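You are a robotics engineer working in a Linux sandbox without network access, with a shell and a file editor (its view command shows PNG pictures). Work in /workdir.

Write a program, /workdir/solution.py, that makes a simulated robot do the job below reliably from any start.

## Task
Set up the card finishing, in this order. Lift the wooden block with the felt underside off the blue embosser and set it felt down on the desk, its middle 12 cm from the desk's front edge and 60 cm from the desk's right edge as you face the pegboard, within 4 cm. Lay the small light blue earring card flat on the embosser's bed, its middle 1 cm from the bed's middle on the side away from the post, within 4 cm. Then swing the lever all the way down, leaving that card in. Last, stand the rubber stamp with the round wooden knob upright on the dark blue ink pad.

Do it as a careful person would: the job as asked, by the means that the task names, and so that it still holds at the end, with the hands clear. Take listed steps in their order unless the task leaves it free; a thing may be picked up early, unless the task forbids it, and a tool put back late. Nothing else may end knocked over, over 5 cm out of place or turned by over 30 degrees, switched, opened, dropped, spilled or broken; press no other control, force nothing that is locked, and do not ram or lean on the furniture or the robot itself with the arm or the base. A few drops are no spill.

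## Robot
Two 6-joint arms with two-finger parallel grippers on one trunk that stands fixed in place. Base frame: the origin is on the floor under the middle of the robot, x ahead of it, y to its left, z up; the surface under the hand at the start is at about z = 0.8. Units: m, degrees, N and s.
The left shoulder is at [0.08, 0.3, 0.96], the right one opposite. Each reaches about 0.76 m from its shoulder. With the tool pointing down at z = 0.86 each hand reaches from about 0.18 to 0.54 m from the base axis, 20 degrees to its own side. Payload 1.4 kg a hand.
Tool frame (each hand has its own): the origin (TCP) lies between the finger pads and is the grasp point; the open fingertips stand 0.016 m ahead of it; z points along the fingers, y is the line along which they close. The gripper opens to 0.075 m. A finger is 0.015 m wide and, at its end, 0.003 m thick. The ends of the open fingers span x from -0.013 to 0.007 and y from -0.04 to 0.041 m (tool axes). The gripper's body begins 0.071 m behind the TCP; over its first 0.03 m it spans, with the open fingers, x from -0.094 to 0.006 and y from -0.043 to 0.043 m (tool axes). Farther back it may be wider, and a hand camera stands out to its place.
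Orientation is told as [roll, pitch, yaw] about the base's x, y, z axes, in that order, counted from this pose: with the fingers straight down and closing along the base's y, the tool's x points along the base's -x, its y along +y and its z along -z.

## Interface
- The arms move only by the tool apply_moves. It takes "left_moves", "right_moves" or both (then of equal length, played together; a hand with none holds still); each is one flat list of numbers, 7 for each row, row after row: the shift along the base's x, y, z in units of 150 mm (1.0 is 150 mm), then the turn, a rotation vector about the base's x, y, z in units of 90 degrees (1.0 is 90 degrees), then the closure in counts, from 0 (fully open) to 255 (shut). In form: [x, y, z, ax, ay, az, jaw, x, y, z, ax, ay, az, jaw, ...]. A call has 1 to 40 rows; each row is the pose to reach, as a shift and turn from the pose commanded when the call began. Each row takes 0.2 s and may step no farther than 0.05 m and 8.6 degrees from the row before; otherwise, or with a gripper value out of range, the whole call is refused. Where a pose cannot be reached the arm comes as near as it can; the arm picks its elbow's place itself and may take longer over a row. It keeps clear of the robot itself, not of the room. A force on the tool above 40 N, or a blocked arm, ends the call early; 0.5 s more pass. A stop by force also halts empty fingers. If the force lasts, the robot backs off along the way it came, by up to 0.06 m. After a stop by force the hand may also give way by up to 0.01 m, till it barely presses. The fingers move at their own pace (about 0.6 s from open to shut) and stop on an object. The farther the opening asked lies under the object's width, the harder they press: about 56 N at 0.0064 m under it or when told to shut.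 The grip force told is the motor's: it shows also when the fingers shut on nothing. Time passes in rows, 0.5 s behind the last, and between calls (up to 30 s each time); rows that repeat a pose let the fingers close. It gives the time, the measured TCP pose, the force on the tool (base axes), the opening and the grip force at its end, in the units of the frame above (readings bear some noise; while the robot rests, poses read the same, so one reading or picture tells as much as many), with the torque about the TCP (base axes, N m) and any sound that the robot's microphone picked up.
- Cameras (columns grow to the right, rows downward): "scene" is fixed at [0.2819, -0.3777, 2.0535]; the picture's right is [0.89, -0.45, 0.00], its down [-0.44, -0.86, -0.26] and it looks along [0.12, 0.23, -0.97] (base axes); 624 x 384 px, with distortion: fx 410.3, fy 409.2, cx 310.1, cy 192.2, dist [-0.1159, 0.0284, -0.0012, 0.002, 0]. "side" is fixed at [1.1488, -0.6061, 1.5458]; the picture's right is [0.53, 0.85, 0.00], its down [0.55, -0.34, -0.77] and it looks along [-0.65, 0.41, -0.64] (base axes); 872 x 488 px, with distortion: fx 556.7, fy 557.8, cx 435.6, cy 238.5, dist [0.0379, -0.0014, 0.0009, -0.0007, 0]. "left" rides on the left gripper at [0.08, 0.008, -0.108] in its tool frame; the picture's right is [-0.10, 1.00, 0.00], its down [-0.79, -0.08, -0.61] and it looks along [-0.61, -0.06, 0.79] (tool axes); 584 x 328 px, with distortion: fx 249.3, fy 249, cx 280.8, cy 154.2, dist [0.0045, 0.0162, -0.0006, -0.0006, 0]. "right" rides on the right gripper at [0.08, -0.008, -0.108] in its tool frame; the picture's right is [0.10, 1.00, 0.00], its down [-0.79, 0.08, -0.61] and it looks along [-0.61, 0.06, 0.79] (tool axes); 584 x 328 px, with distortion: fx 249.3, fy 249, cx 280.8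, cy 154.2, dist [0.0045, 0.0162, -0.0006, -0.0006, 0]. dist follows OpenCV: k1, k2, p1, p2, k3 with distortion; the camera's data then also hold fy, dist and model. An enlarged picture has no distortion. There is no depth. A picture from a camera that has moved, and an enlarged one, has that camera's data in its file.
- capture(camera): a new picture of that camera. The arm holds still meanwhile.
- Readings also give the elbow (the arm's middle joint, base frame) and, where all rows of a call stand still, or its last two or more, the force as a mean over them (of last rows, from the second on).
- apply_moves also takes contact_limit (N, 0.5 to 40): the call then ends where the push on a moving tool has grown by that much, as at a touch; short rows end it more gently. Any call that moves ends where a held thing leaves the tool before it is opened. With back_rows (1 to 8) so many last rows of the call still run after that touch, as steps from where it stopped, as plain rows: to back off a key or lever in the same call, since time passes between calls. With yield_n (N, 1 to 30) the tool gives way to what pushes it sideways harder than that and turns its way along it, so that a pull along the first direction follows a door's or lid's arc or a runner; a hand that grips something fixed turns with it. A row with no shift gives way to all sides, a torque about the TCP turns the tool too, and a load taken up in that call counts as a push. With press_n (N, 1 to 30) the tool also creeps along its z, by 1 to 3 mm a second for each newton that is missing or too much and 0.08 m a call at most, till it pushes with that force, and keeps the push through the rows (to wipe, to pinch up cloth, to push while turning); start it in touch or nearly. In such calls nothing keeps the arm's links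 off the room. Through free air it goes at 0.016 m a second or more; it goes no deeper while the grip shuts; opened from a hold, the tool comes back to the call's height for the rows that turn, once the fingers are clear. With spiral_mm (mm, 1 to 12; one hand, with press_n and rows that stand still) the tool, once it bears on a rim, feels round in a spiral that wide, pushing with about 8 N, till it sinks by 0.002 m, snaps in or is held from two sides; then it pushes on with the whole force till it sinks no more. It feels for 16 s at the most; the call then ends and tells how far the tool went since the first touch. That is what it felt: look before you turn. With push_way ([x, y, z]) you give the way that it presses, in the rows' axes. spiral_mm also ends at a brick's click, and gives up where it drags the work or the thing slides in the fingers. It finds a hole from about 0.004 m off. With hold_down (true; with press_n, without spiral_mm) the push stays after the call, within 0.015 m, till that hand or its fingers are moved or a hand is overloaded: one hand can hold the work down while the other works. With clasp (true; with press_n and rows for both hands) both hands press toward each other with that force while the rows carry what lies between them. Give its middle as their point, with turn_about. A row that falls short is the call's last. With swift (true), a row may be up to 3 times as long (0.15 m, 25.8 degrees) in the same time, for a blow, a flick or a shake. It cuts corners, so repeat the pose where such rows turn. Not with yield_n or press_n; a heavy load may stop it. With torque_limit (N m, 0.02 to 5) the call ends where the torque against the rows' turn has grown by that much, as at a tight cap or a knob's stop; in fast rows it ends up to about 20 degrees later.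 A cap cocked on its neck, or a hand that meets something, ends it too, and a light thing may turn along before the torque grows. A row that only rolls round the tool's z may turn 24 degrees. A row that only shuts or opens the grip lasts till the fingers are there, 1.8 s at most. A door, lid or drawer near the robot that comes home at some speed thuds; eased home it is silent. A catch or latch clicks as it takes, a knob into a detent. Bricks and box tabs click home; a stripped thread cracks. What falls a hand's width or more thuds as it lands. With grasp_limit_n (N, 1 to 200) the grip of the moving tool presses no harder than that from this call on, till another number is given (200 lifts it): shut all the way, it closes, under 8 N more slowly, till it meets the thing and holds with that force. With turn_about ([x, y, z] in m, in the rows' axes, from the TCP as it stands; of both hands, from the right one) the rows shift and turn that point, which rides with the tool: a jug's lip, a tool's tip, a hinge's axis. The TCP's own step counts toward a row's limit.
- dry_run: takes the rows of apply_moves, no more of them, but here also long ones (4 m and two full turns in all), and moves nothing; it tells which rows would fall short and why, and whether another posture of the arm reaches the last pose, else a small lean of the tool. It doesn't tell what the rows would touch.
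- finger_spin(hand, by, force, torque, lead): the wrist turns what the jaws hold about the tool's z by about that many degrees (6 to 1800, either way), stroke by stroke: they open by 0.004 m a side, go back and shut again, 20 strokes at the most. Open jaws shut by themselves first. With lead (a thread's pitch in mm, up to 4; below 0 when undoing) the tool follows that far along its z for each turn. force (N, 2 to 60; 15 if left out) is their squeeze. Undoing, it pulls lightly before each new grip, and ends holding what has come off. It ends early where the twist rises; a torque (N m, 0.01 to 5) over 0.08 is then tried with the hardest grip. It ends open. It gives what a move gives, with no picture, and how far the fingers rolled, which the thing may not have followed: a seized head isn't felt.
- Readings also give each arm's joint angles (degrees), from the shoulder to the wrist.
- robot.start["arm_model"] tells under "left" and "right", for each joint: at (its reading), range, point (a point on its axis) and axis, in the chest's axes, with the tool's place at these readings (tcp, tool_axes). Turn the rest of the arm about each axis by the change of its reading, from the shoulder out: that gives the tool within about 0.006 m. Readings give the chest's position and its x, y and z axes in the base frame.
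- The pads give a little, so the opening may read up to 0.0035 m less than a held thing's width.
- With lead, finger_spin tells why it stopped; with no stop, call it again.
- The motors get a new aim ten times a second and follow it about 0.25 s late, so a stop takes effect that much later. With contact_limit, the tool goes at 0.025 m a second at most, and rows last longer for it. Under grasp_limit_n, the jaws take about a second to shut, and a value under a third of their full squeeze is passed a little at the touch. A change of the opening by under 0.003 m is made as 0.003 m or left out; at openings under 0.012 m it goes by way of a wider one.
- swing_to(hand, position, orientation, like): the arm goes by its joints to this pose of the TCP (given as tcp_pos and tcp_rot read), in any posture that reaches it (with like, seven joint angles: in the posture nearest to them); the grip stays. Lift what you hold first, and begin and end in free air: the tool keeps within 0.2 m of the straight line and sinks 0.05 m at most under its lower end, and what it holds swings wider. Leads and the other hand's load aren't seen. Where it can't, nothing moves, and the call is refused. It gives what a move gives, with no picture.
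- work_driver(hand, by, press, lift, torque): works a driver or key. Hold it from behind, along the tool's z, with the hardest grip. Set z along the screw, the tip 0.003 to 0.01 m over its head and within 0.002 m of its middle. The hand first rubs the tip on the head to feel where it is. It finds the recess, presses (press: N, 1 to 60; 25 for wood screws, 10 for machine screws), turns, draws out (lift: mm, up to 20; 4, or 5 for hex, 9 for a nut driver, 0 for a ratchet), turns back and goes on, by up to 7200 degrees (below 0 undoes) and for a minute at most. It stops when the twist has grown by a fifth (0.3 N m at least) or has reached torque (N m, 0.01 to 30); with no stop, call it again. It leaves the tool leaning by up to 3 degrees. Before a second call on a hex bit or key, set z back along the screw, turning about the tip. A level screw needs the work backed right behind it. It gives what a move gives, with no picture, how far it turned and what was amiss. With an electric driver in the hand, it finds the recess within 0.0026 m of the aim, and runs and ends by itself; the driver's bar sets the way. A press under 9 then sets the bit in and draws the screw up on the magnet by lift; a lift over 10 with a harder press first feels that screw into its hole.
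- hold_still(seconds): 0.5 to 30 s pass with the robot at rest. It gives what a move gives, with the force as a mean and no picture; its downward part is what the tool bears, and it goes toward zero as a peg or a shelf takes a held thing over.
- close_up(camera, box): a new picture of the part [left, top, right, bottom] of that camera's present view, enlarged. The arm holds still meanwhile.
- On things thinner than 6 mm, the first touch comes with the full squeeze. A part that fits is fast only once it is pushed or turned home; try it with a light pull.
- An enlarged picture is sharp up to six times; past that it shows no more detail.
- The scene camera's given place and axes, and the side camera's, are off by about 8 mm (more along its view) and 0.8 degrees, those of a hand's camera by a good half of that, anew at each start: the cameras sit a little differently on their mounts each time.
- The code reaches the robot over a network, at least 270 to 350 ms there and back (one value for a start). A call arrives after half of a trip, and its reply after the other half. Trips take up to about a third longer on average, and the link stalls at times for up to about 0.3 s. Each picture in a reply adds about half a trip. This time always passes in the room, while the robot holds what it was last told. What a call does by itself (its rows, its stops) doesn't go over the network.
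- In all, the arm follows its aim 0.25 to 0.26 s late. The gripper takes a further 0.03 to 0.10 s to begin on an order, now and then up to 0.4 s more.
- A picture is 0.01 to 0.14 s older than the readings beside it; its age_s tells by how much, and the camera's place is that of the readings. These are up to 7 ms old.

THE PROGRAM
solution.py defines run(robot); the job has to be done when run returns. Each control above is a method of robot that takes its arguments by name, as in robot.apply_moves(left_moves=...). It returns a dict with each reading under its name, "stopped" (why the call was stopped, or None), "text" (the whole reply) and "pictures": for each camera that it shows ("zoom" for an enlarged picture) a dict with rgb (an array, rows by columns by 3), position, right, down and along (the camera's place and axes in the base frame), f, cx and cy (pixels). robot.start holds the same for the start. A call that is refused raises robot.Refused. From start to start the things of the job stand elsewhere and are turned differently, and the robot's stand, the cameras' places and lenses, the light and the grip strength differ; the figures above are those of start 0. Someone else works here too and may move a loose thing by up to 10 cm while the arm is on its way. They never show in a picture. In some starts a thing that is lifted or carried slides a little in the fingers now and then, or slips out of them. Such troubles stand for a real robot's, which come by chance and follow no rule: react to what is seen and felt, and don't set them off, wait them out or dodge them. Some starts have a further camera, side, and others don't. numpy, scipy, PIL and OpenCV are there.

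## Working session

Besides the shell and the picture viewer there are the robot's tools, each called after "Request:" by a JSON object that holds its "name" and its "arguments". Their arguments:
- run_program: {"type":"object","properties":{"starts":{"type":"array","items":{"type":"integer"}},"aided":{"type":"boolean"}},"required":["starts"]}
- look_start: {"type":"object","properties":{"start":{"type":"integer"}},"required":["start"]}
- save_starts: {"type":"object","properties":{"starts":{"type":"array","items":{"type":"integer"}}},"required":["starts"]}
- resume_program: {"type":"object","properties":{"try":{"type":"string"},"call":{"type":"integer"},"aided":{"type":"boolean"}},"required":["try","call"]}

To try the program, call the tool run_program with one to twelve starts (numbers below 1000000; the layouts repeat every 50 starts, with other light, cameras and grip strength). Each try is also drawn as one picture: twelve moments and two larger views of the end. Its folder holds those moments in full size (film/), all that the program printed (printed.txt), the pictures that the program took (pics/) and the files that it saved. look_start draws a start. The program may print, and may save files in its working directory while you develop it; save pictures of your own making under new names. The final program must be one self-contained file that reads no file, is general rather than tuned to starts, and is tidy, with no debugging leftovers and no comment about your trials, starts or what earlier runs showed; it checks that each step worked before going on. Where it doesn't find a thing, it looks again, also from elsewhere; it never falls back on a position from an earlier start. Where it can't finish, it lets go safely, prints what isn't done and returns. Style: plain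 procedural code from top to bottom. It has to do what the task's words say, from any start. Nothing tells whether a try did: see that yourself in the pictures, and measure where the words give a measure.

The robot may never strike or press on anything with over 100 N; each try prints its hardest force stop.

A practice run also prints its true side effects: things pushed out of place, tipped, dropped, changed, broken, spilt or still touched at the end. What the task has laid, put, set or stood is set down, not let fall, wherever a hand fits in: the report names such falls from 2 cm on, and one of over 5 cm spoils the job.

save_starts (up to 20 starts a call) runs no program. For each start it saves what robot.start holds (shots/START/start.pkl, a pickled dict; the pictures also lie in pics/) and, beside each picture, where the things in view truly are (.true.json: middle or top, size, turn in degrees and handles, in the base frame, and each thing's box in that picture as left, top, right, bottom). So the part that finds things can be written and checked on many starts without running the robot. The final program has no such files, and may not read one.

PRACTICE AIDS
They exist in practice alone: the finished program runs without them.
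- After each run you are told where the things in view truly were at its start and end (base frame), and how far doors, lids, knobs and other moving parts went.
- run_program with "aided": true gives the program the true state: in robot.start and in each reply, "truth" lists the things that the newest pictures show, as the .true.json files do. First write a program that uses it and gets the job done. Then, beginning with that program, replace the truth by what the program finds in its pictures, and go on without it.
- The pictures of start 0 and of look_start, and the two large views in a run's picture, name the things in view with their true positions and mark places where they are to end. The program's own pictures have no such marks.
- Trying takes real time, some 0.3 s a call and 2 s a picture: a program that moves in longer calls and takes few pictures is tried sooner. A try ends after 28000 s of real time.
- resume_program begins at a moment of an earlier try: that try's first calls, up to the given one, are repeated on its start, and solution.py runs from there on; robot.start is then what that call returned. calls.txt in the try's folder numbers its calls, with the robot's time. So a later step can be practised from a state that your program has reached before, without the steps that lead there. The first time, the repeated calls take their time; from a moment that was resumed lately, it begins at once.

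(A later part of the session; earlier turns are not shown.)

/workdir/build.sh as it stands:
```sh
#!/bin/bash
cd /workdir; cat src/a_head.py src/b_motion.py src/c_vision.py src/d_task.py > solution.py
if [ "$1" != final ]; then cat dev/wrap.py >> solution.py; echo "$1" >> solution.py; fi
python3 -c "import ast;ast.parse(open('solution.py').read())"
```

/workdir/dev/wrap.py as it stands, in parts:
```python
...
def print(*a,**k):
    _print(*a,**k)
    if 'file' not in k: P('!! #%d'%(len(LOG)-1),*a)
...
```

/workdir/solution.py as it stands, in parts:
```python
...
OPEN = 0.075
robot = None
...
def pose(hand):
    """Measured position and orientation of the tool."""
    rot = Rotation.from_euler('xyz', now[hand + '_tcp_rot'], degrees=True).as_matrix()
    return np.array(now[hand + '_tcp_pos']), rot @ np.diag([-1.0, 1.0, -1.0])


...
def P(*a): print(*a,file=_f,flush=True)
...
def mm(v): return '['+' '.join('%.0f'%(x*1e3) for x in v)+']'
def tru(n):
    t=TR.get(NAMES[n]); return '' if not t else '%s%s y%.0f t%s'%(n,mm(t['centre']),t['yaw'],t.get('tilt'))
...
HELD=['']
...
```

Request:
{"name": "run_program", "arguments": {"starts": [82,83,84,85,86,87,88,89,123,125], "aided": true}}

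```text
start 82: the program ran to its end; ended at 527 s after 219 calls; force stops 0; side effects: none; picture: runs/052_start82/film.png
truly, at the start (base frame, m): felt wiping block middle [0.545, -0.045, 0.829], turned -90.0 degrees; desk front top [0.48, -0.05, 0.8], turned -90.0 degrees; earring card middle [0.45, -0.014, 0.8], turned -44.0 degrees; embosser bed top [0.56, 0.0, 0.812], turned -90.0 degrees; embosser lever middle [0.584, 0.0, 0.88], turned to -0.0 degrees (shut 0.0, open 45.0); rubber stamp middle [0.539, 0.123, 0.839], turned -179.0 degrees; ink pad middle [0.46, 0.232, 0.807], turned 129.0 degrees; blue jar lid middle [0.665, 0.315, 0.867], turned -90.0 degrees; blue bead jar middle [0.665, 0.315, 0.835], turned -90.0 degrees; red jar lid middle [0.665, 0.24, 0.867], turned -90.0 degrees; red bead jar middle [0.665, 0.24, 0.835], turned -90.0 degrees; white jar lid middle [0.665, 0.39, 0.867], turned -90.0 degrees; white bead jar middle [0.665, 0.39, 0.835], turned -90.0 degrees; bangle middle [0.67, 0.48, 0.803], turned -90.0 degrees; left top drawer middle [0.541, 0.546, 0.672], slid to 0.0 (shut 0.0, open 0.36); index card middle [0.665, -0.52, 0.801], turned -90.0 degrees
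truly, at the end (base frame, m): felt wiping block middle [0.463, -0.247, 0.817], turned -91.0 degrees; desk front top [0.48, -0.05, 0.8], turned -90.0 degrees; earring card middle [0.553, 0.007, 0.812], turned -26.0 degrees; embosser bed top [0.56, 0.0, 0.812], turned -90.0 degrees; embosser lever middle [0.584, 0.0, 0.88], turned to -0.0 degrees (shut 0.0, open 45.0); rubber stamp middle [0.467, 0.225, 0.854], turned 128.0 degrees; ink pad middle [0.46, 0.232, 0.807], turned 129.0 degrees
truly, parts that move: embosser lever turns from 0 (shut) to 45 (open) degrees: -0 at the start, -0 to 43.8 on the way, -0 at the end; left top drawer slides from 0 (shut) to 360 (open) mm: 0 at the start, 0 to 0 on the way, 0 at the end; wide shallow drawer slides from 0 (shut) to 360 (open) mm: 0 at the start, 0 to 0 on the way, 0 at the end; right top drawer slides from 0 (shut) to 360 (open) mm: 0 at the start, 0 to 0 on the way, 0 at the end; right middle drawer slides from 0 (shut) to 360 (open) mm: 0 at the start, 0 to 0 on the way, 0 at the end; counter plus key slides from 0 (shut) to 2 (open) mm: -0 at the start, -0 to -0 on the way, -0 at the end; counter zero key slides from 0 (shut) to 2 (open) mm: -0 at the start, -0 to -0 on the way, -0 at the end; mirror light key slides from 0 (shut) to 2 (open) mm: -0 at the start, -0 to -0 on the way, -0 at the end
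All done.

start 83: the program ran to its end; ended at 524 s after 226 calls; force stops 0; side effects: none; picture: runs/052_start83/film.png
truly, at the start (base frame, m): felt wiping block middle [0.495, -0.045, 0.829], turned -90.0 degrees; desk front top [0.43, -0.05, 0.8], turned -90.0 degrees; earring card middle [0.51, -0.13, 0.8], turned 93.0 degrees; embosser bed top [0.51, 0.0, 0.812], turned -90.0 degrees; embosser lever middle [0.534, 0.0, 0.88], turned to -0.0 degrees (shut 0.0, open 45.0); rubber stamp middle [0.539, 0.125, 0.839], turned 6.0 degrees; ink pad middle [0.409, 0.211, 0.807], turned -113.0 degrees; blue jar lid middle [0.615, 0.315, 0.867], turned -90.0 degrees; blue bead jar middle [0.615, 0.315, 0.835], turned -90.0 degrees; red jar lid middle [0.615, 0.24, 0.867], turned -90.0 degrees; red bead jar middle [0.615, 0.24, 0.835], turned -90.0 degrees; white jar lid middle [0.615, 0.39, 0.867], turned -90.0 degrees; white bead jar middle [0.615, 0.39, 0.835], turned -90.0 degrees; bangle middle [0.62, 0.48, 0.803], turned -90.0 degrees; index card middle [0.615, -0.52, 0.801], turned -90.0 degrees; card embosser middle [0.515, 0.0, 0.821], turned -90.0 degrees
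truly, at the end (base frame, m): felt wiping block middle [0.402, -0.246, 0.817], turned -91.0 degrees; desk front top [0.43, -0.05, 0.8], turned -90.0 degrees; earring card middle [0.501, 0.0, 0.812], turned 123.0 degrees; embosser bed top [0.51, 0.0, 0.812], turned -90.0 degrees; embosser lever middle [0.534, 0.0, 0.88], turned to -0.0 degrees (shut 0.0, open 45.0); rubber stamp middle [0.415, 0.211, 0.854], turned 66.0 degrees; ink pad middle [0.409, 0.211, 0.807], turned -113.0 degrees
truly, parts that move: embosser lever turns from 0 (shut) to 45 (open) degrees: -0 at the start, -0 to 43.5 on the way, -0 at the end; wide shallow drawer slides from 0 (shut) to 360 (open) mm: 0 at the start, 0 to 0 on the way, 0 at the end; tare key slides from 0 (shut) to 2 (open) mm: -0 at the start, -0 to -0 on the way, -0 at the end; right top drawer slides from 0 (shut) to 360 (open) mm: 0 at the start, 0 to 0 on the way, 0 at the end; counter plus key slides from 0 (shut) to 2 (open) mm: -0 at the start, -0 to -0 on the way, -0 at the end; counter zero key slides from 0 (shut) to 2 (open) mm: -0 at the start, -0 to -0 on the way, -0 at the end; right middle drawer slides from 0 (shut) to 360 (open) mm: 0 at the start, 0 to 0 on the way, 0 at the end; mirror light key slides from 0 (shut) to 2 (open) mm: -0 at the start, -0 to -0 on the way, -0 at the end
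get_card_ready: no sight of the card
All done.

start 84: the program ran to its end; ended at 492 s after 200 calls; force stops 0; side effects: none; picture: runs/052_start84/film.png
truly, at the start (base frame, m): felt wiping block middle [0.495, -0.045, 0.829], turned -90.0 degrees; desk front top [0.43, -0.05, 0.8], turned -90.0 degrees; earring card middle [0.459, -0.163, 0.8], turned -77.0 degrees; embosser bed top [0.51, 0.0, 0.812], turned -90.0 degrees; embosser lever middle [0.534, 0.0, 0.88], turned to -0.0 degrees (shut 0.0, open 45.0); rubber stamp middle [0.51, 0.192, 0.839], turned 110.0 degrees; ink pad middle [0.401, 0.271, 0.807], turned 25.0 degrees; blue jar lid middle [0.615, 0.315, 0.867], turned -90.0 degrees; red jar lid middle [0.615, 0.24, 0.867], turned -90.0 degrees; blue bead jar middle [0.615, 0.315, 0.835], turned -90.0 degrees; red bead jar middle [0.615, 0.24, 0.835], turned -90.0 degrees; white jar lid middle [0.615, 0.39, 0.867], turned -90.0 degrees; white bead jar middle [0.615, 0.39, 0.835], turned -90.0 degrees; bangle middle [0.62, 0.48, 0.803], turned -90.0 degrees; index card middle [0.615, -0.52, 0.801], turned -90.0 degrees; card embosser middle [0.515, 0.0, 0.821], turned -90.0 degrees
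truly, at the end (base frame, m): felt wiping block middle [0.41, -0.252, 0.817], turned -89.0 degrees; desk front top [0.43, -0.05, 0.8], turned -90.0 degrees; earring card middle [0.487, 0.001, 0.812], turned -43.0 degrees; embosser bed top [0.51, 0.0, 0.812], turned -90.0 degrees; embosser lever middle [0.534, 0.0, 0.88], turned to -0.0 degrees (shut 0.0, open 45.0); rubber stamp middle [0.402, 0.266, 0.854], turned 23.0 degrees; ink pad middle [0.401, 0.271, 0.807], turned 25.0 degrees
truly, parts that move: embosser lever turns from 0 (shut) to 45 (open) degrees: -0 at the start, -0 to 45 on the way, -0 at the end; wide shallow drawer slides from 0 (shut) to 360 (open) mm: 0 at the start, 0 to 0 on the way, 0 at the end; right top drawer slides from 0 (shut) to 360 (open) mm: 0 at the start, 0 to 0 on the way, 0 at the end; tare key slides from 0 (shut) to 2 (open) mm: -0 at the start, -0 to -0 on the way, -0 at the end; counter plus key slides from 0 (shut) to 2 (open) mm: -0 at the start, -0 to -0 on the way, -0 at the end; right middle drawer slides from 0 (shut) to 360 (open) mm: 0 at the start, 0 to 0 on the way, 0 at the end; counter zero key slides from 0 (shut) to 2 (open) mm: -0 at the start, -0 to -0 on the way, -0 at the end; mirror light key slides from 0 (shut) to 2 (open) mm: -0 at the start, -0 to -0 on the way, -0 at the end
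All done.

start 85: the program ran to its end; ended at 533 s after 223 calls; force stops 0; side effects: none; picture: runs/052_start85/film.png
truly, at the start (base frame, m): felt wiping block middle [0.545, 0.005, 0.829], turned -90.0 degrees; desk front top [0.48, 0.0, 0.8], turned -90.0 degrees; earring card middle [0.605, -0.11, 0.8], turned -74.0 degrees; embosser bed top [0.56, 0.05, 0.812], turned -90.0 degrees; embosser lever middle [0.584, 0.05, 0.88], turned to -0.0 degrees (shut 0.0, open 45.0); rubber stamp middle [0.514, 0.169, 0.839], turned 45.0 degrees; ink pad middle [0.386, 0.275, 0.807], turned -44.0 degrees; red jar lid middle [0.665, 0.29, 0.867], turned -90.0 degrees; red bead jar middle [0.665, 0.29, 0.835], turned -90.0 degrees; blue jar lid middle [0.665, 0.365, 0.867], turned -90.0 degrees; blue bead jar middle [0.665, 0.365, 0.835], turned -90.0 degrees; white jar lid middle [0.665, 0.44, 0.867], turned -90.0 degrees; white bead jar middle [0.665, 0.44, 0.835], turned -90.0 degrees; card embosser middle [0.565, 0.05, 0.821], turned -90.0 degrees; index card middle [0.665, -0.47, 0.801], turned -90.0 degrees; bangle middle [0.67, 0.53, 0.803], turned -90.0 degrees
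truly, at the end (base frame, m): felt wiping block middle [0.454, -0.195, 0.817], turned -87.0 degrees; desk front top [0.48, 0.0, 0.8], turned -90.0 degrees; earring card middle [0.546, 0.051, 0.812], turned -46.0 degrees; embosser bed top [0.56, 0.05, 0.812], turned -90.0 degrees; embosser lever middle [0.584, 0.05, 0.88], turned to -0.0 degrees (shut 0.0, open 45.0); rubber stamp middle [0.39, 0.277, 0.854], turned 134.0 degrees; ink pad middle [0.386, 0.275, 0.807], turned -44.0 degrees
truly, parts that move: embosser lever turns from 0 (shut) to 45 (open) degrees: -0 at the start, -0 to 43.7 on the way, -0 at the end; right top drawer slides from 0 (shut) to 360 (open) mm: 0 at the start, 0 to 0 on the way, 0 at the end; wide shallow drawer slides from 0 (shut) to 360 (open) mm: 0 at the start, 0 to 0 on the way, 0 at the end; tare key slides from 0 (shut) to 2 (open) mm: -0 at the start, -0 to -0 on the way, -0 at the end; counter plus key slides from 0 (shut) to 2 (open) mm: -0 at the start, -0 to -0 on the way, -0 at the end; counter zero key slides from 0 (shut) to 2 (open) mm: -0 at the start, -0 to -0 on the way, -0 at the end; right middle drawer slides from 0 (shut) to 360 (open) mm: 0 at the start, 0 to 0 on the way, 0 at the end; mirror light key slides from 0 (shut) to 2 (open) mm: -0 at the start, -0 to -0 on the way, -0 at the end
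All done.

start 86: the program ran to its end; ended at 493 s after 219 calls; force stops 0; side effects: none; picture: runs/052_start86/film.png
truly, at the start (base frame, m): felt wiping block middle [0.445, -0.045, 0.829], turned -90.0 degrees; desk front top [0.38, -0.05, 0.8], turned -90.0 degrees; earring card middle [0.329, -0.152, 0.8], turned -24.0 degrees; embosser bed top [0.46, 0.0, 0.812], turned -90.0 degrees; embosser lever middle [0.484, 0.0, 0.88], turned to -0.0 degrees (shut 0.0, open 45.0); rubber stamp middle [0.396, 0.169, 0.839], turned -91.0 degrees; ink pad middle [0.314, 0.123, 0.807], turned 110.0 degrees; blue jar lid middle [0.565, 0.315, 0.867], turned -90.0 degrees; blue bead jar middle [0.565, 0.315, 0.835], turned -90.0 degrees; red jar lid middle [0.565, 0.24, 0.867], turned -90.0 degrees; red bead jar middle [0.565, 0.24, 0.835], turned -90.0 degrees; white jar lid middle [0.565, 0.39, 0.867], turned -90.0 degrees; white bead jar middle [0.565, 0.39, 0.835], turned -90.0 degrees; bangle middle [0.57, 0.48, 0.803], turned -90.0 degrees; index card middle [0.565, -0.52, 0.801], turned -90.0 degrees; resin pendant middle [0.68, 0.295, 0.803], turned 0.0 degrees
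truly, at the end (base frame, m): felt wiping block middle [0.352, -0.226, 0.817], turned -90.0 degrees; desk front top [0.38, -0.05, 0.8], turned -90.0 degrees; earring card middle [0.457, 0.003, 0.812], turned 10.0 degrees; embosser bed top [0.46, 0.0, 0.812], turned -90.0 degrees; embosser lever middle [0.484, 0.0, 0.88], turned to -0.0 degrees (shut 0.0, open 45.0); rubber stamp middle [0.309, 0.121, 0.854], turned -73.0 degrees; ink pad middle [0.314, 0.123, 0.807], turned 110.0 degrees; right top drawer middle [0.44, -0.625, 0.672], slid to 0.0 (shut 0.0, open 0.36)
truly, parts that move: embosser lever turns from 0 (shut) to 45 (open) degrees: -0 at the start, -0 to 43.7 on the way, -0 at the end; wide shallow drawer slides from 0 (shut) to 360 (open) mm: 0 at the start, 0 to 0 on the way, 0 at the end; right top drawer slides from 0 (shut) to 360 (open) mm: 0 at the start, 0 to 0 on the way, 0 at the end; tare key slides from 0 (shut) to 2 (open) mm: -0 at the start, -0 to -0 on the way, -0 at the end; counter plus key slides from 0 (shut) to 2 (open) mm: -0 at the start, -0 to -0 on the way, -0 at the end; right middle drawer slides from 0 (shut) to 360 (open) mm: 0 at the start, 0 to 0 on the way, 0 at the end; counter zero key slides from 0 (shut) to 2 (open) mm: -0 at the start, -0 to -0 on the way, -0 at the end; mirror light key slides from 0 (shut) to 2 (open) mm: -0 at the start, -0 to -0 on the way, -0 at the end
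All done.

start 87: the program ran to its end; ended at 489 s after 212 calls; force stops 0; side effects: none; picture: runs/052_start87/film.png
truly, at the start (base frame, m): felt wiping block middle [0.495, -0.045, 0.829], turned -90.0 degrees; desk front top [0.43, -0.05, 0.8], turned -90.0 degrees; earring card middle [0.4, -0.073, 0.8], turned 130.0 degrees; embosser bed top [0.51, 0.0, 0.812], turned -90.0 degrees; embosser lever middle [0.534, 0.0, 0.88], turned to -0.0 degrees (shut 0.0, open 45.0); rubber stamp middle [0.396, 0.238, 0.839], turned 119.0 degrees; ink pad middle [0.362, 0.134, 0.807], turned -23.0 degrees; blue jar lid middle [0.615, 0.315, 0.867], turned -90.0 degrees; blue bead jar middle [0.615, 0.315, 0.835], turned -90.0 degrees; red jar lid middle [0.615, 0.24, 0.867], turned -90.0 degrees; red bead jar middle [0.615, 0.24, 0.835], turned -90.0 degrees; white jar lid middle [0.615, 0.39, 0.867], turned -90.0 degrees; white bead jar middle [0.615, 0.39, 0.835], turned -90.0 degrees; bangle middle [0.62, 0.48, 0.803], turned -90.0 degrees; index card middle [0.615, -0.52, 0.801], turned -90.0 degrees; card embosser middle [0.515, 0.0, 0.821], turned -90.0 degrees
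truly, at the end (base frame, m): felt wiping block middle [0.404, -0.232, 0.817], turned -91.0 degrees; desk front top [0.43, -0.05, 0.8], turned -90.0 degrees; earring card middle [0.502, 0.004, 0.812], turned 155.0 degrees; embosser bed top [0.51, 0.0, 0.812], turned -90.0 degrees; embosser lever middle [0.534, 0.0, 0.88], turned to -0.0 degrees (shut 0.0, open 45.0); rubber stamp middle [0.364, 0.132, 0.854], turned 155.0 degrees; ink pad middle [0.362, 0.134, 0.807], turned -23.0 degrees
truly, parts that move: embosser lever turns from 0 (shut) to 45 (open) degrees: -0 at the start, -0 to 43.8 on the way, -0 at the end; wide shallow drawer slides from 0 (shut) to 360 (open) mm: 0 at the start, 0 to 0 on the way, 0 at the end; right top drawer slides from 0 (shut) to 360 (open) mm: 0 at the start, 0 to 0 on the way, 0 at the end; tare key slides from 0 (shut) to 2 (open) mm: -0 at the start, -0 to -0 on the way, -0 at the end; right middle drawer slides from 0 (shut) to 360 (open) mm: 0 at the start, 0 to 0 on the way, 0 at the end; counter zero key slides from 0 (shut) to 2 (open) mm: -0 at the start, -0 to -0 on the way, -0 at the end; counter plus key slides from 0 (shut) to 2 (open) mm: -0 at the start, -0 to -0 on the way, -0 at the end; mirror light key slides from 0 (shut) to 2 (open) mm: -0 at the start, -0 to -0 on the way, -0 at the end
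All done.

start 88: the program ran to its end; ended at 471 s after 197 calls; force stops 0; side effects: none; picture: runs/052_start88/film.png
truly, at the start (base frame, m): felt wiping block middle [0.495, 0.005, 0.829], turned -90.0 degrees; desk front top [0.43, 0.0, 0.8], turned -90.0 degrees; earring card middle [0.352, -0.099, 0.8], turned -56.0 degrees; embosser bed top [0.51, 0.05, 0.812], turned -90.0 degrees; embosser lever middle [0.534, 0.05, 0.88], turned to -0.0 degrees (shut 0.0, open 45.0); rubber stamp middle [0.533, 0.345, 0.839], turned -18.0 degrees; ink pad middle [0.378, 0.108, 0.807], turned 43.0 degrees; red jar lid middle [0.615, 0.29, 0.867], turned -90.0 degrees; red bead jar middle [0.615, 0.29, 0.835], turned -90.0 degrees; blue jar lid middle [0.615, 0.365, 0.867], turned -90.0 degrees; blue bead jar middle [0.615, 0.365, 0.835], turned -90.0 degrees; white jar lid middle [0.615, 0.44, 0.867], turned -90.0 degrees; white bead jar middle [0.615, 0.44, 0.835], turned -90.0 degrees; index card middle [0.615, -0.47, 0.801], turned -90.0 degrees; card embosser middle [0.515, 0.05, 0.821], turned -90.0 degrees; bangle middle [0.62, 0.53, 0.803], turned -90.0 degrees
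truly, at the end (base frame, m): felt wiping block middle [0.41, -0.202, 0.817], turned -90.0 degrees; desk front top [0.43, 0.0, 0.8], turned -90.0 degrees; earring card middle [0.498, 0.053, 0.812], turned -44.0 degrees; embosser bed top [0.503, 0.049, 0.812], turned -91.0 degrees; embosser lever middle [0.527, 0.048, 0.88], turned to -0.0 degrees (shut 0.0, open 45.0); rubber stamp middle [0.381, 0.106, 0.854], turned 43.0 degrees; ink pad middle [0.378, 0.108, 0.807], turned 43.0 degrees
truly, parts that move: embosser lever turns from 0 (shut) to 45 (open) degrees: -0 at the start, -0 to 43.4 on the way, -0 at the end; right top drawer slides from 0 (shut) to 360 (open) mm: 0 at the start, 0 to 0 on the way, 0 at the end; wide shallow drawer slides from 0 (shut) to 360 (open) mm: 0 at the start, 0 to 0 on the way, 0 at the end; counter plus key slides from 0 (shut) to 2 (open) mm: -0 at the start, -0 to -0 on the way, -0 at the end; right middle drawer slides from 0 (shut) to 360 (open) mm: 0 at the start, 0 to 0 on the way, 0 at the end; mirror light key slides from 0 (shut) to 2 (open) mm: -0 at the start, -0 to -0 on the way, -0 at the end; mirror head turns from 0 (shut) to 35 (open) degrees: 0 at the start, 0 to 0 on the way, 0 at the end; tare key slides from 0 (shut) to 2 (open) mm: -0 at the start, -0 to -0 on the way, -0 at the end
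All done.

start 89: the program ran to its end; ended at 498 s after 214 calls; force stops 0; side effects: none; picture: runs/052_start89/film.png
truly, at the start (base frame, m): felt wiping block middle [0.445, 0.005, 0.829], turned -90.0 degrees; desk front top [0.38, 0.0, 0.8], turned -90.0 degrees; earring card middle [0.43, -0.162, 0.8], turned -78.0 degrees; embosser bed top [0.46, 0.05, 0.812], turned -90.0 degrees; embosser lever middle [0.484, 0.05, 0.88], turned to -0.0 degrees (shut 0.0, open 45.0); rubber stamp middle [0.487, 0.353, 0.839], turned -133.0 degrees; ink pad middle [0.468, 0.235, 0.807], turned 138.0 degrees; red jar lid middle [0.565, 0.29, 0.867], turned -90.0 degrees; red bead jar middle [0.565, 0.29, 0.835], turned -90.0 degrees; blue jar lid middle [0.565, 0.365, 0.867], turned -90.0 degrees; blue bead jar middle [0.565, 0.365, 0.835], turned -90.0 degrees; white jar lid middle [0.565, 0.44, 0.867], turned -90.0 degrees; white bead jar middle [0.565, 0.44, 0.835], turned -90.0 degrees; index card middle [0.565, -0.47, 0.801], turned -90.0 degrees; card embosser middle [0.465, 0.05, 0.821], turned -90.0 degrees; resin pendant middle [0.68, 0.29, 0.803], turned 0.0 degrees
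truly, at the end (base frame, m): felt wiping block middle [0.364, -0.169, 0.817], turned -92.0 degrees; desk front top [0.38, 0.0, 0.8], turned -90.0 degrees; earring card middle [0.451, 0.048, 0.812], turned -51.0 degrees; embosser bed top [0.456, 0.049, 0.812], turned -91.0 degrees; embosser lever middle [0.48, 0.049, 0.88], turned to -0.0 degrees (shut 0.0, open 45.0); rubber stamp middle [0.469, 0.234, 0.854], turned 143.0 degrees; ink pad middle [0.468, 0.235, 0.807], turned 138.0 degrees; right top drawer middle [0.44, -0.575, 0.672], slid to 0.0 (shut 0.0, open 0.36)
truly, parts that move: embosser lever turns from 0 (shut) to 45 (open) degrees: -0 at the start, -0 to 43.2 on the way, -0 at the end; wide shallow drawer slides from 0 (shut) to 360 (open) mm: 0 at the start, 0 to 0 on the way, 0 at the end; counter plus key slides from 0 (shut) to 2 (open) mm: -0 at the start, -0 to -0 on the way, -0 at the end; tare key slides from 0 (shut) to 2 (open) mm: -0 at the start, -0 to -0 on the way, -0 at the end; counter zero key slides from 0 (shut) to 2 (open) mm: -0 at the start, -0 to -0 on the way, -0 at the end; mirror light key slides from 0 (shut) to 2 (open) mm: -0 at the start, -0 to -0 on the way, -0 at the end; mirror head turns from 0 (shut) to 35 (open) degrees: 0 at the start, 0 to 0 on the way, 0 at the end; right top drawer slides from 0 (shut) to 360 (open) mm: 0 at the start, 0 to 0 on the way, 0 at the end
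All done.

start 123: the program ran to its end; ended at 511 s after 211 calls; force stops 0; side effects: none; picture: runs/052_start123/film.png
truly, at the start (base frame, m): felt wiping block middle [0.495, -0.045, 0.829], turned -90.0 degrees; desk front top [0.43, -0.05, 0.8], turned -90.0 degrees; earring card middle [0.553, -0.139, 0.8], turned 14.0 degrees; embosser bed top [0.51, 0.0, 0.812], turned -90.0 degrees; embosser lever middle [0.534, 0.0, 0.88], turned to -0.0 degrees (shut 0.0, open 45.0); rubber stamp middle [0.536, 0.195, 0.839], turned 131.0 degrees; ink pad middle [0.374, 0.284, 0.807], turned -113.0 degrees; blue jar lid middle [0.615, 0.315, 0.867], turned -90.0 degrees; blue bead jar middle [0.615, 0.315, 0.835], turned -90.0 degrees; red jar lid middle [0.615, 0.24, 0.867], turned -90.0 degrees; red bead jar middle [0.615, 0.24, 0.835], turned -90.0 degrees; white jar lid middle [0.615, 0.39, 0.867], turned -90.0 degrees; white bead jar middle [0.615, 0.39, 0.835], turned -90.0 degrees; bangle middle [0.62, 0.48, 0.803], turned -90.0 degrees; index card middle [0.615, -0.52, 0.801], turned -90.0 degrees; card embosser middle [0.515, 0.0, 0.821], turned -90.0 degrees
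truly, at the end (base frame, m): felt wiping block middle [0.413, -0.232, 0.817], turned -91.0 degrees; desk front top [0.43, -0.05, 0.8], turned -90.0 degrees; earring card middle [0.504, 0.007, 0.812], turned 45.0 degrees; embosser bed top [0.51, 0.0, 0.812], turned -90.0 degrees; embosser lever middle [0.534, 0.0, 0.88], turned to -0.0 degrees (shut 0.0, open 45.0); rubber stamp middle [0.379, 0.283, 0.854], turned 68.0 degrees; ink pad middle [0.374, 0.284, 0.807], turned -113.0 degrees
truly, parts that move: embosser lever turns from 0 (shut) to 45 (open) degrees: -0 at the start, -0 to 43.3 on the way, -0 at the end; wide shallow drawer slides from 0 (shut) to 360 (open) mm: 0 at the start, 0 to 0 on the way, 0 at the end; right top drawer slides from 0 (shut) to 360 (open) mm: 0 at the start, 0 to 0 on the way, 0 at the end; tare key slides from 0 (shut) to 2 (open) mm: -0 at the start, -0 to -0 on the way, -0 at the end; counter plus key slides from 0 (shut) to 2 (open) mm: -0 at the start, -0 to -0 on the way, -0 at the end; right middle drawer slides from 0 (shut) to 360 (open) mm: 0 at the start, 0 to 0 on the way, 0 at the end; counter zero key slides from 0 (shut) to 2 (open) mm: -0 at the start, -0 to -0 on the way, -0 at the end; mirror light key slides from 0 (shut) to 2 (open) mm: -0 at the start, -0 to -0 on the way, -0 at the end
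All done.

start 125: the program ran to its end; ended at 559 s after 242 calls; force stops 0; side effects: none; picture: runs/052_start125/film.png
truly, at the start (base frame, m): felt wiping block middle [0.545, -0.095, 0.829], turned -90.0 degrees; desk front top [0.48, -0.1, 0.8], turned -90.0 degrees; earring card middle [0.395, -0.168, 0.8], turned -124.0 degrees; embosser bed top [0.56, -0.05, 0.812], turned -90.0 degrees; embosser lever middle [0.584, -0.05, 0.88], turned to -0.0 degrees (shut 0.0, open 45.0); rubber stamp middle [0.551, 0.21, 0.839], turned -64.0 degrees; ink pad middle [0.439, 0.177, 0.807], turned 18.0 degrees; blue jar lid middle [0.665, 0.265, 0.867], turned -90.0 degrees; white jar lid middle [0.665, 0.34, 0.867], turned -90.0 degrees; blue bead jar middle [0.665, 0.265, 0.835], turned -90.0 degrees; white bead jar middle [0.665, 0.34, 0.835], turned -90.0 degrees; red jar lid middle [0.665, 0.19, 0.867], turned -90.0 degrees; red bead jar middle [0.665, 0.19, 0.835], turned -90.0 degrees; bangle middle [0.67, 0.43, 0.803], turned -90.0 degrees; card embosser middle [0.565, -0.05, 0.821], turned -90.0 degrees; wide shallow drawer middle [0.543, -0.089, 0.698], slid to 0.0 (shut 0.0, open 0.36)
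truly, at the end (base frame, m): felt wiping block middle [0.471, -0.296, 0.817], turned -89.0 degrees; desk front top [0.48, -0.1, 0.8], turned -90.0 degrees; earring card middle [0.571, -0.039, 0.812], turned -116.0 degrees; embosser bed top [0.577, -0.039, 0.812], turned -88.0 degrees; embosser lever middle [0.601, -0.038, 0.88], turned to -0.0 degrees (shut 0.0, open 45.0); rubber stamp middle [0.444, 0.179, 0.854], turned 17.0 degrees; ink pad middle [0.439, 0.177, 0.807], turned 18.0 degrees
truly, parts that move: embosser lever turns from 0 (shut) to 45 (open) degrees: -0 at the start, -0 to 43.2 on the way, -0 at the end; wide shallow drawer slides from 0 (shut) to 360 (open) mm: 0 at the start, 0 to 0 on the way, 0 at the end; right top drawer slides from 0 (shut) to 360 (open) mm: 0 at the start, 0 to 0 on the way, 0 at the end; right middle drawer slides from 0 (shut) to 360 (open) mm: 0 at the start, 0 to 0 on the way, 0 at the end; counter plus key slides from 0 (shut) to 2 (open) mm: -0 at the start, -0 to -0 on the way, -0 at the end; counter zero key slides from 0 (shut) to 2 (open) mm: -0 at the start, -0 to -0 on the way, -0 at the end; tare key slides from 0 (shut) to 2 (open) mm: -0 at the start, -0 to -0 on the way, -0 at the end; mirror head turns from 0 (shut) to 35 (open) degrees: 0 at the start, 0 to 0 on the way, 0 at the end
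All done.
```

```bash
cd /workdir && python3 dev/acc.py 052
```

```text
052_start123  block [3 18]    goal est [3 13]    seen off [3 6]     | card [4 7]     emb [0 0]    lev 43.3 | stamp [-1 5]    dyaw 1 z 854 t 508
052_start125  block [11 4]    goal est [11 -5]   seen off [10 18]   | card [4 0]     emb [17 11]  lev 43.2 | stamp [5 0]     dyaw -1 z 854 t 556
052_start82   block [3 3]     goal est [3 -6]    seen off [3 4]     | card [3 7]     emb [0 0]    lev 43.8 | stamp [-10 -1]  dyaw -1 z 854 t 524
052_start83   block [-8 4]    goal est [-6 2]    seen off [1 8]     | card [1 0]     emb [0 0]    lev 43.5 | stamp [-2 6]    dyaw -1 z 854 t 521
052_start84   block [0 -2]    goal est [-0 4]    seen off [7 -3]    | card [-13 1]   emb [0 0]    lev 45.0 | stamp [-1 -5]   dyaw -2 z 854 t 489
052_start85   block [-6 5]    goal est [-1 5]    seen off [-14 10]  | card [-4 1]    emb [0 0]    lev 43.7 | stamp [1 4]     dyaw -2 z 854 t 530
052_start86   block [-8 24]   goal est [-12 17]  seen off [-6 20]   | card [7 3]     emb [0 0]    lev 43.7 | stamp [-0 5]    dyaw -3 z 854 t 491
052_start87   block [-6 18]   goal est [-2 2]    seen off [-9 21]   | card [2 4]     emb [0 0]    lev 43.8 | stamp [3 -1]    dyaw -2 z 854 t 487
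052_start88   block [0 -2]    goal est [1 -7]    seen off [7 6]     | card [5 4]     emb [-7 -1]  lev 43.4 | stamp [1 -4]    dyaw 0 z 854 t 469
052_start89   block [4 31]    goal est [2 29]    seen off [3 20]    | card [5 -1]    emb [-4 -1]  lev 43.2 | stamp [-1 0]    dyaw 5 z 854 t 495
```

```bash
cd /workdir && cat dev/acc.py | head -30; python3 dev/acc.py 037 038 039 040 041 044 051 052 > dev/acc.txt; python3 - <<'EOF'
import re,numpy as np
R=[]
for l in open('/workdir/dev/acc.txt'):
    m=re.findall(r'\[(-?\d+) (-?\d+)\]',l)
    if len(m)>=3: R.append([int(v) for p in m[:3] for v in p]+[l.split()[0]])
A=np.array([r[:6] for r in R],float); print(len(A),'mean',A.mean(0).round(1),'sd',A.std(0).round(1))
d=np.hypot(A[:,0],A[:,1]); print(np.sort(d)[-10:].round()); 
for i in np.argsort(d)[-8:]: print(R[i])
EOF
```

```text
# end accuracy per run against the truth
exec(open('/workdir/dev/rp.py').read())
import re
for d in sorted(sum([glob.glob('/workdir/runs/%s*'%a) for a in sys.argv[1:]],[])):
    try: L=load(d.split('/')[-1])
    except Exception as e: continue
    T0={t['name']:t for t in L[0][2].get('truth') or []}; T={}
    for n,k,o in L: T.update({t['name']:t for t in o.get('truth') or []})
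    if not T0: continue
    T0={**T,**T0}
    top=T0['desk front']['top']; goal=np.array([top[0]-.02,top[1]-.2])
    W=[k['world'] for n,k,o in L if 'world' in k][-1]; world.clear(); world.update(W)
    try: eg=block_goal()[:2]-goal
    except Exception: eg=np.zeros(2)
    fb=[r for n,k,o in L for nm,r,_ in k.get('found',[]) if nm=='block' and r and k.get('camera')=='scene']
    b=np.array(T['felt wiping block']['centre'][:2]); bed=np.array(T['embosser bed']['top'][:2]); c=np.array(T['earring card']['centre'][:2])
    pad=T['ink pad']; st=T['rubber stamp']; so=(np.r_[np.subtract(st['centre'],pad['centre'])[:2],0])@turn([0,0,pad['yaw']])
    lev=max(t['now'] for n,k,o in L for t in o.get('truth') or [] if t['name']=='embosser lever')
    print(d.split('/')[-1].ljust(13),'block',mm(b-goal).ljust(9),'goal est',mm(eg).ljust(9),'seen off',mm(fb[-1]['at'][:2]-goal-eg).ljust(9),'| card',mm(c-bed+[.01,0]).ljust(9),'emb',mm(bed-T0['embosser bed']['top'][:2]).ljust(8),'lev %.1f'%lev,'| stamp',mm(so[:2]).ljust(9),'dyaw %.0f'%half_turn(st['yaw']-pad['yaw']),'z %.0f'%(st['centre'][2]*1e3),'t %.0f'%[o['clock'] for n,k,o in L if 'clock' in o][-1])
70 mean [-0.3  4.4  0.1  2.6  1.7  6. ] sd [ 8.4 11.2  6.  10.8  8.4  9. ]
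[21. 21. 25. 25. 25. 26. 26. 28. 28. 31.]
[3, 25, -1, 26, 9, 15, '038_start13']
[-25, 3, -25, 2, 3, -2, '040_start53']
[-8, 24, -12, 17, -6, 20, '052_start86']
[13, 22, 10, 13, 8, 22, '051_start75']
[7, 25, 6, 19, -4, 22, '039_start36']
[-28, 0, -7, 5, -23, 5, '037_start8']
[-1, 28, -4, 27, 2, -1, '041_start68']
[4, 31, 2, 29, 3, 20, '052_start89']
```

```bash
cd /workdir && for f in $(grep -l "held thing left" runs/0{3[3-9],4[0-4],5[1-2]}*/log.txt); do n=$(grep -n "^!!.*held thing left" $f | head -1 | cut -d: -f1); [ -z "$n" ] && continue; echo "--- $f"; sed -n "$((n-4)),$((n+2))p" $f | grep -v STOPPED | cut -c1-130; done | head -70
```

```text
--- runs/033_start16/log.txt
 #21 right sees block [447 -94 813] y-88 tilt 2 1 a0.95 v1.00 err [2 1 1] yaw 2
 #23 move [447 -99 840] err [-1 -0 -1] 0 * 
 #24 grip 0.000 -> 0.0394 31.4 block[446 -95 829] y-90 t1
!! #25 move_block: stopped in row 8 (right hand): the held thing left the tool; the commanded pose is now the measured one
== let_go #25 t=64
 #27 grip 0.075 -> 0.0751 0.1 
--- runs/033_start3/log.txt
 #22 move [494 -46 838] err [-1 -0 -3] 1 * 
 #23 grip 0.000 -> 0.0394 29.9 block[495 -45 829] y-90 t0
 #24 move [493 -46 858] err [-1 -1 -3] 0 * block[493 -45 850] y-89 t0
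!! #25 move_block: stopped in row 11 (right hand): the held thing left the tool; the commanded pose is now the measured one
== let_go #25 t=67
 #27 grip 0.075 -> 0.0749 0.1 
--- runs/036_start25/log.txt
      c [554 -48 943] cmd [-23 -19 -52] [  9.  17. -89.] | #87 true 0.1 [616 -50] F [-9 -2  5] dq [2 5 4] g 10.3 2
      c [540 -51 928] cmd [-27 -28 -64] [  5.  16. -90.] | #88 true 9.8 [616 -50] F [ 2  2 14] dq [2 6 6] g 10.3 2
      c [538 -48 926] cmd [-32 -31 -68] [  5.  13. -88.] | #89 true 11.0 [616 -50] F [ 0  0 12] dq [3 6 7] g 10.3 3
!! stopped in row 3 (right hand): the held thing left the tool; the commanded pose is now the measured one
== TEST
== swing_lever #92 t=203
--- runs/037_start1/log.txt
 #27 right sees block [496 -33 807] y-87 tilt -1 -4 a0.98 v1.00 err [1 12 -5] yaw 3
 #29 move [496 -38 834] err [0 0 -2] 0 * 
 #30 grip 0.000 -> 0.0395 29.7 block[495 -45 830] y-89 t4
!! #31 move_block: stopped in row 12 (right hand): the held thing left the tool; the commanded pose is now the measured one
== let_go #31 t=79
 #33 grip 0.075 -> 0.075 0.1 
--- runs/037_start26/log.txt
 #171 left sees pad [417 202 789] y-27 tilt 2 4 a0.98 v0.73 err [3 4 -11] yaw -1
 #172 move [405 200 891] err [-2 0 -1] 0 * stamp[424 198 867] y-28 t2
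 #173 move [405 200 857] err [1 0 19] 1  stamp[428 198 854] y-24 t0
!! #174 stand_stamp: stopped in row 10 (left hand): the held thing left the tool; the commanded pose is now the measured one
== let_go #174 t=416
== stand_stamp #177 t=421
--- runs/038_start17/log.txt
 #121 move [340 -586 835] err [1 -1 1] 0  card[364 -590 831] y177 t22
== put_card_on_bed #121 t=272
 #122 move [420 -560 865] err [0 0 0] 0  card[442 -567 846] y169 t43
!! #123 lay_card: stopped in row 13 (right hand): the held thing left the tool; the commanded pose is now the measured one
== let_go #123 t=278
 #125 grip 0.075 -> 0.0749 0.0 
--- runs/039_start27/log.txt
 #64 move [447 -96 838] err [-2 -1 -2] 0 * 
 #65 grip 0.000 -> 0.0396 25.4 block[443 -95 831] y-89 t5
 #66 move [445 -95 858] err [1 -1 0] 0 * block[443 -95 855] y-89 t4
!! #67 move_block: stopped in row 10 (right hand): the held thing left the tool; the commanded pose is now the measured one
== let_go #67 t=155
 #69 grip 0.075 -> 0.075 0.0 
--- runs/039_start28/log.txt
 #65 move [494 -49 842] err [-0 -0 -1] 0 * 
 #66 grip 0.000 -> 0.0394 29.2 block[499 -44 830] y-89 t2
 #67 move [495 -48 862] err [-1 -1 -4] 1 * block[497 -44 847] y-89 t0
!! #68 move_block: stopped in row 12 (right hand): the held thing left the tool; the commanded pose is now the measured one
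== let_go #68 t=162
 #70 grip 0.075 -> 0.075 0.0 
--- runs/040_start80/log.txt
   push [447 -45 855] ang 45.8 slid 2.6 | #173 true 43.4 [566 -50] F [ 2  0 28] dq [5 1 8] g 7.7 0
   push [446 -45 854] ang 46.1 slid 3.1 | #174 true 43.4 [566 -50] F [-2 -3 30] dq [6 0 8] g 7.7 0
   REACHED None
!! #176 swing_lever: stopped in row 6 (right hand): the held thing left the tool; the commanded pose is now the measured one
== let_go #176 t=397
 #178 grip 0.075 -> 0.075 0.1 
--- runs/041_start63/log.txt
 #160 move [330 -585 840] err [0 -1 2] 0  card[361 -584 828] y108 t24
== put_card_on_bed #160 t=340
 #161 move [434 -560 873] err [0 -0 4] 0  card[455 -563 853] y94 t45
!! #162 lay_card: stopped in row 22 (right hand): the held thing left the tool; the commanded pose is now the measured one
== let_go #162 t=348
 #164 grip 0.075 -> 0.075 0.0 
```

```bash
cd /workdir && cat > dev/drop.txt <<'EOF'
_c2=call; DROP={}; WHAT=('block','card','stamp')
def call(control,**k):
    hand=next((h for h in ('left','right') if h+'_moves' in k),None); name=HELD[0]
    if control=='apply_moves' and hand in origin and name in WHAT and 'grasp_limit_n' not in k:
        if name not in DROP:
            rng=np.random.default_rng(int(abs(robot.start['right_tcp_pos'][0]*1e6+robot.start['left_tcp_pos'][1]*1e4))+len(name)*7+len(DROP))
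            DROP[name]=rng.uniform(*{'block':(.02,.2),'card':(.15,.62),'stamp':(.02,.17)}[name])
        if DROP[name] is not None:
            rows=np.array(k[hand+'_moves']).reshape(-1,7); d=np.cumsum(np.linalg.norm(np.diff(np.r_[[[0,0,0]],rows[:,:3]],axis=0),axis=1))*.15
            if d[-1]<DROP[name]: DROP[name]-=d[-1]
            else:
                i=int(np.searchsorted(d,DROP[name])); DROP[name]=None
                rows=np.r_[rows,[rows[-1]]*3][:i+3]; rows[i:,6]=round(255*(1-{'block':.046,'card':.014,'stamp':.036}[name]/OPEN))
                o=_c2(control,**{hand+'_moves':[float(v) for v in rows.ravel()]}); P('DROPPED',name,mm(pose(hand)[0]),tru(name))
                return dict(o,stopped='the held thing left the tool (test)')
    return _c2(control,**k)
EOF
./build.sh "$(cat dev/drop.txt)"; tail -3 solution.py | cut -c1-80
```

```text
                o=_c2(control,**{hand+'_moves':[float(v) for v in rows.ravel()]}
                return dict(o,stopped='the held thing left the tool (test)')
    return _c2(control,**k)
```

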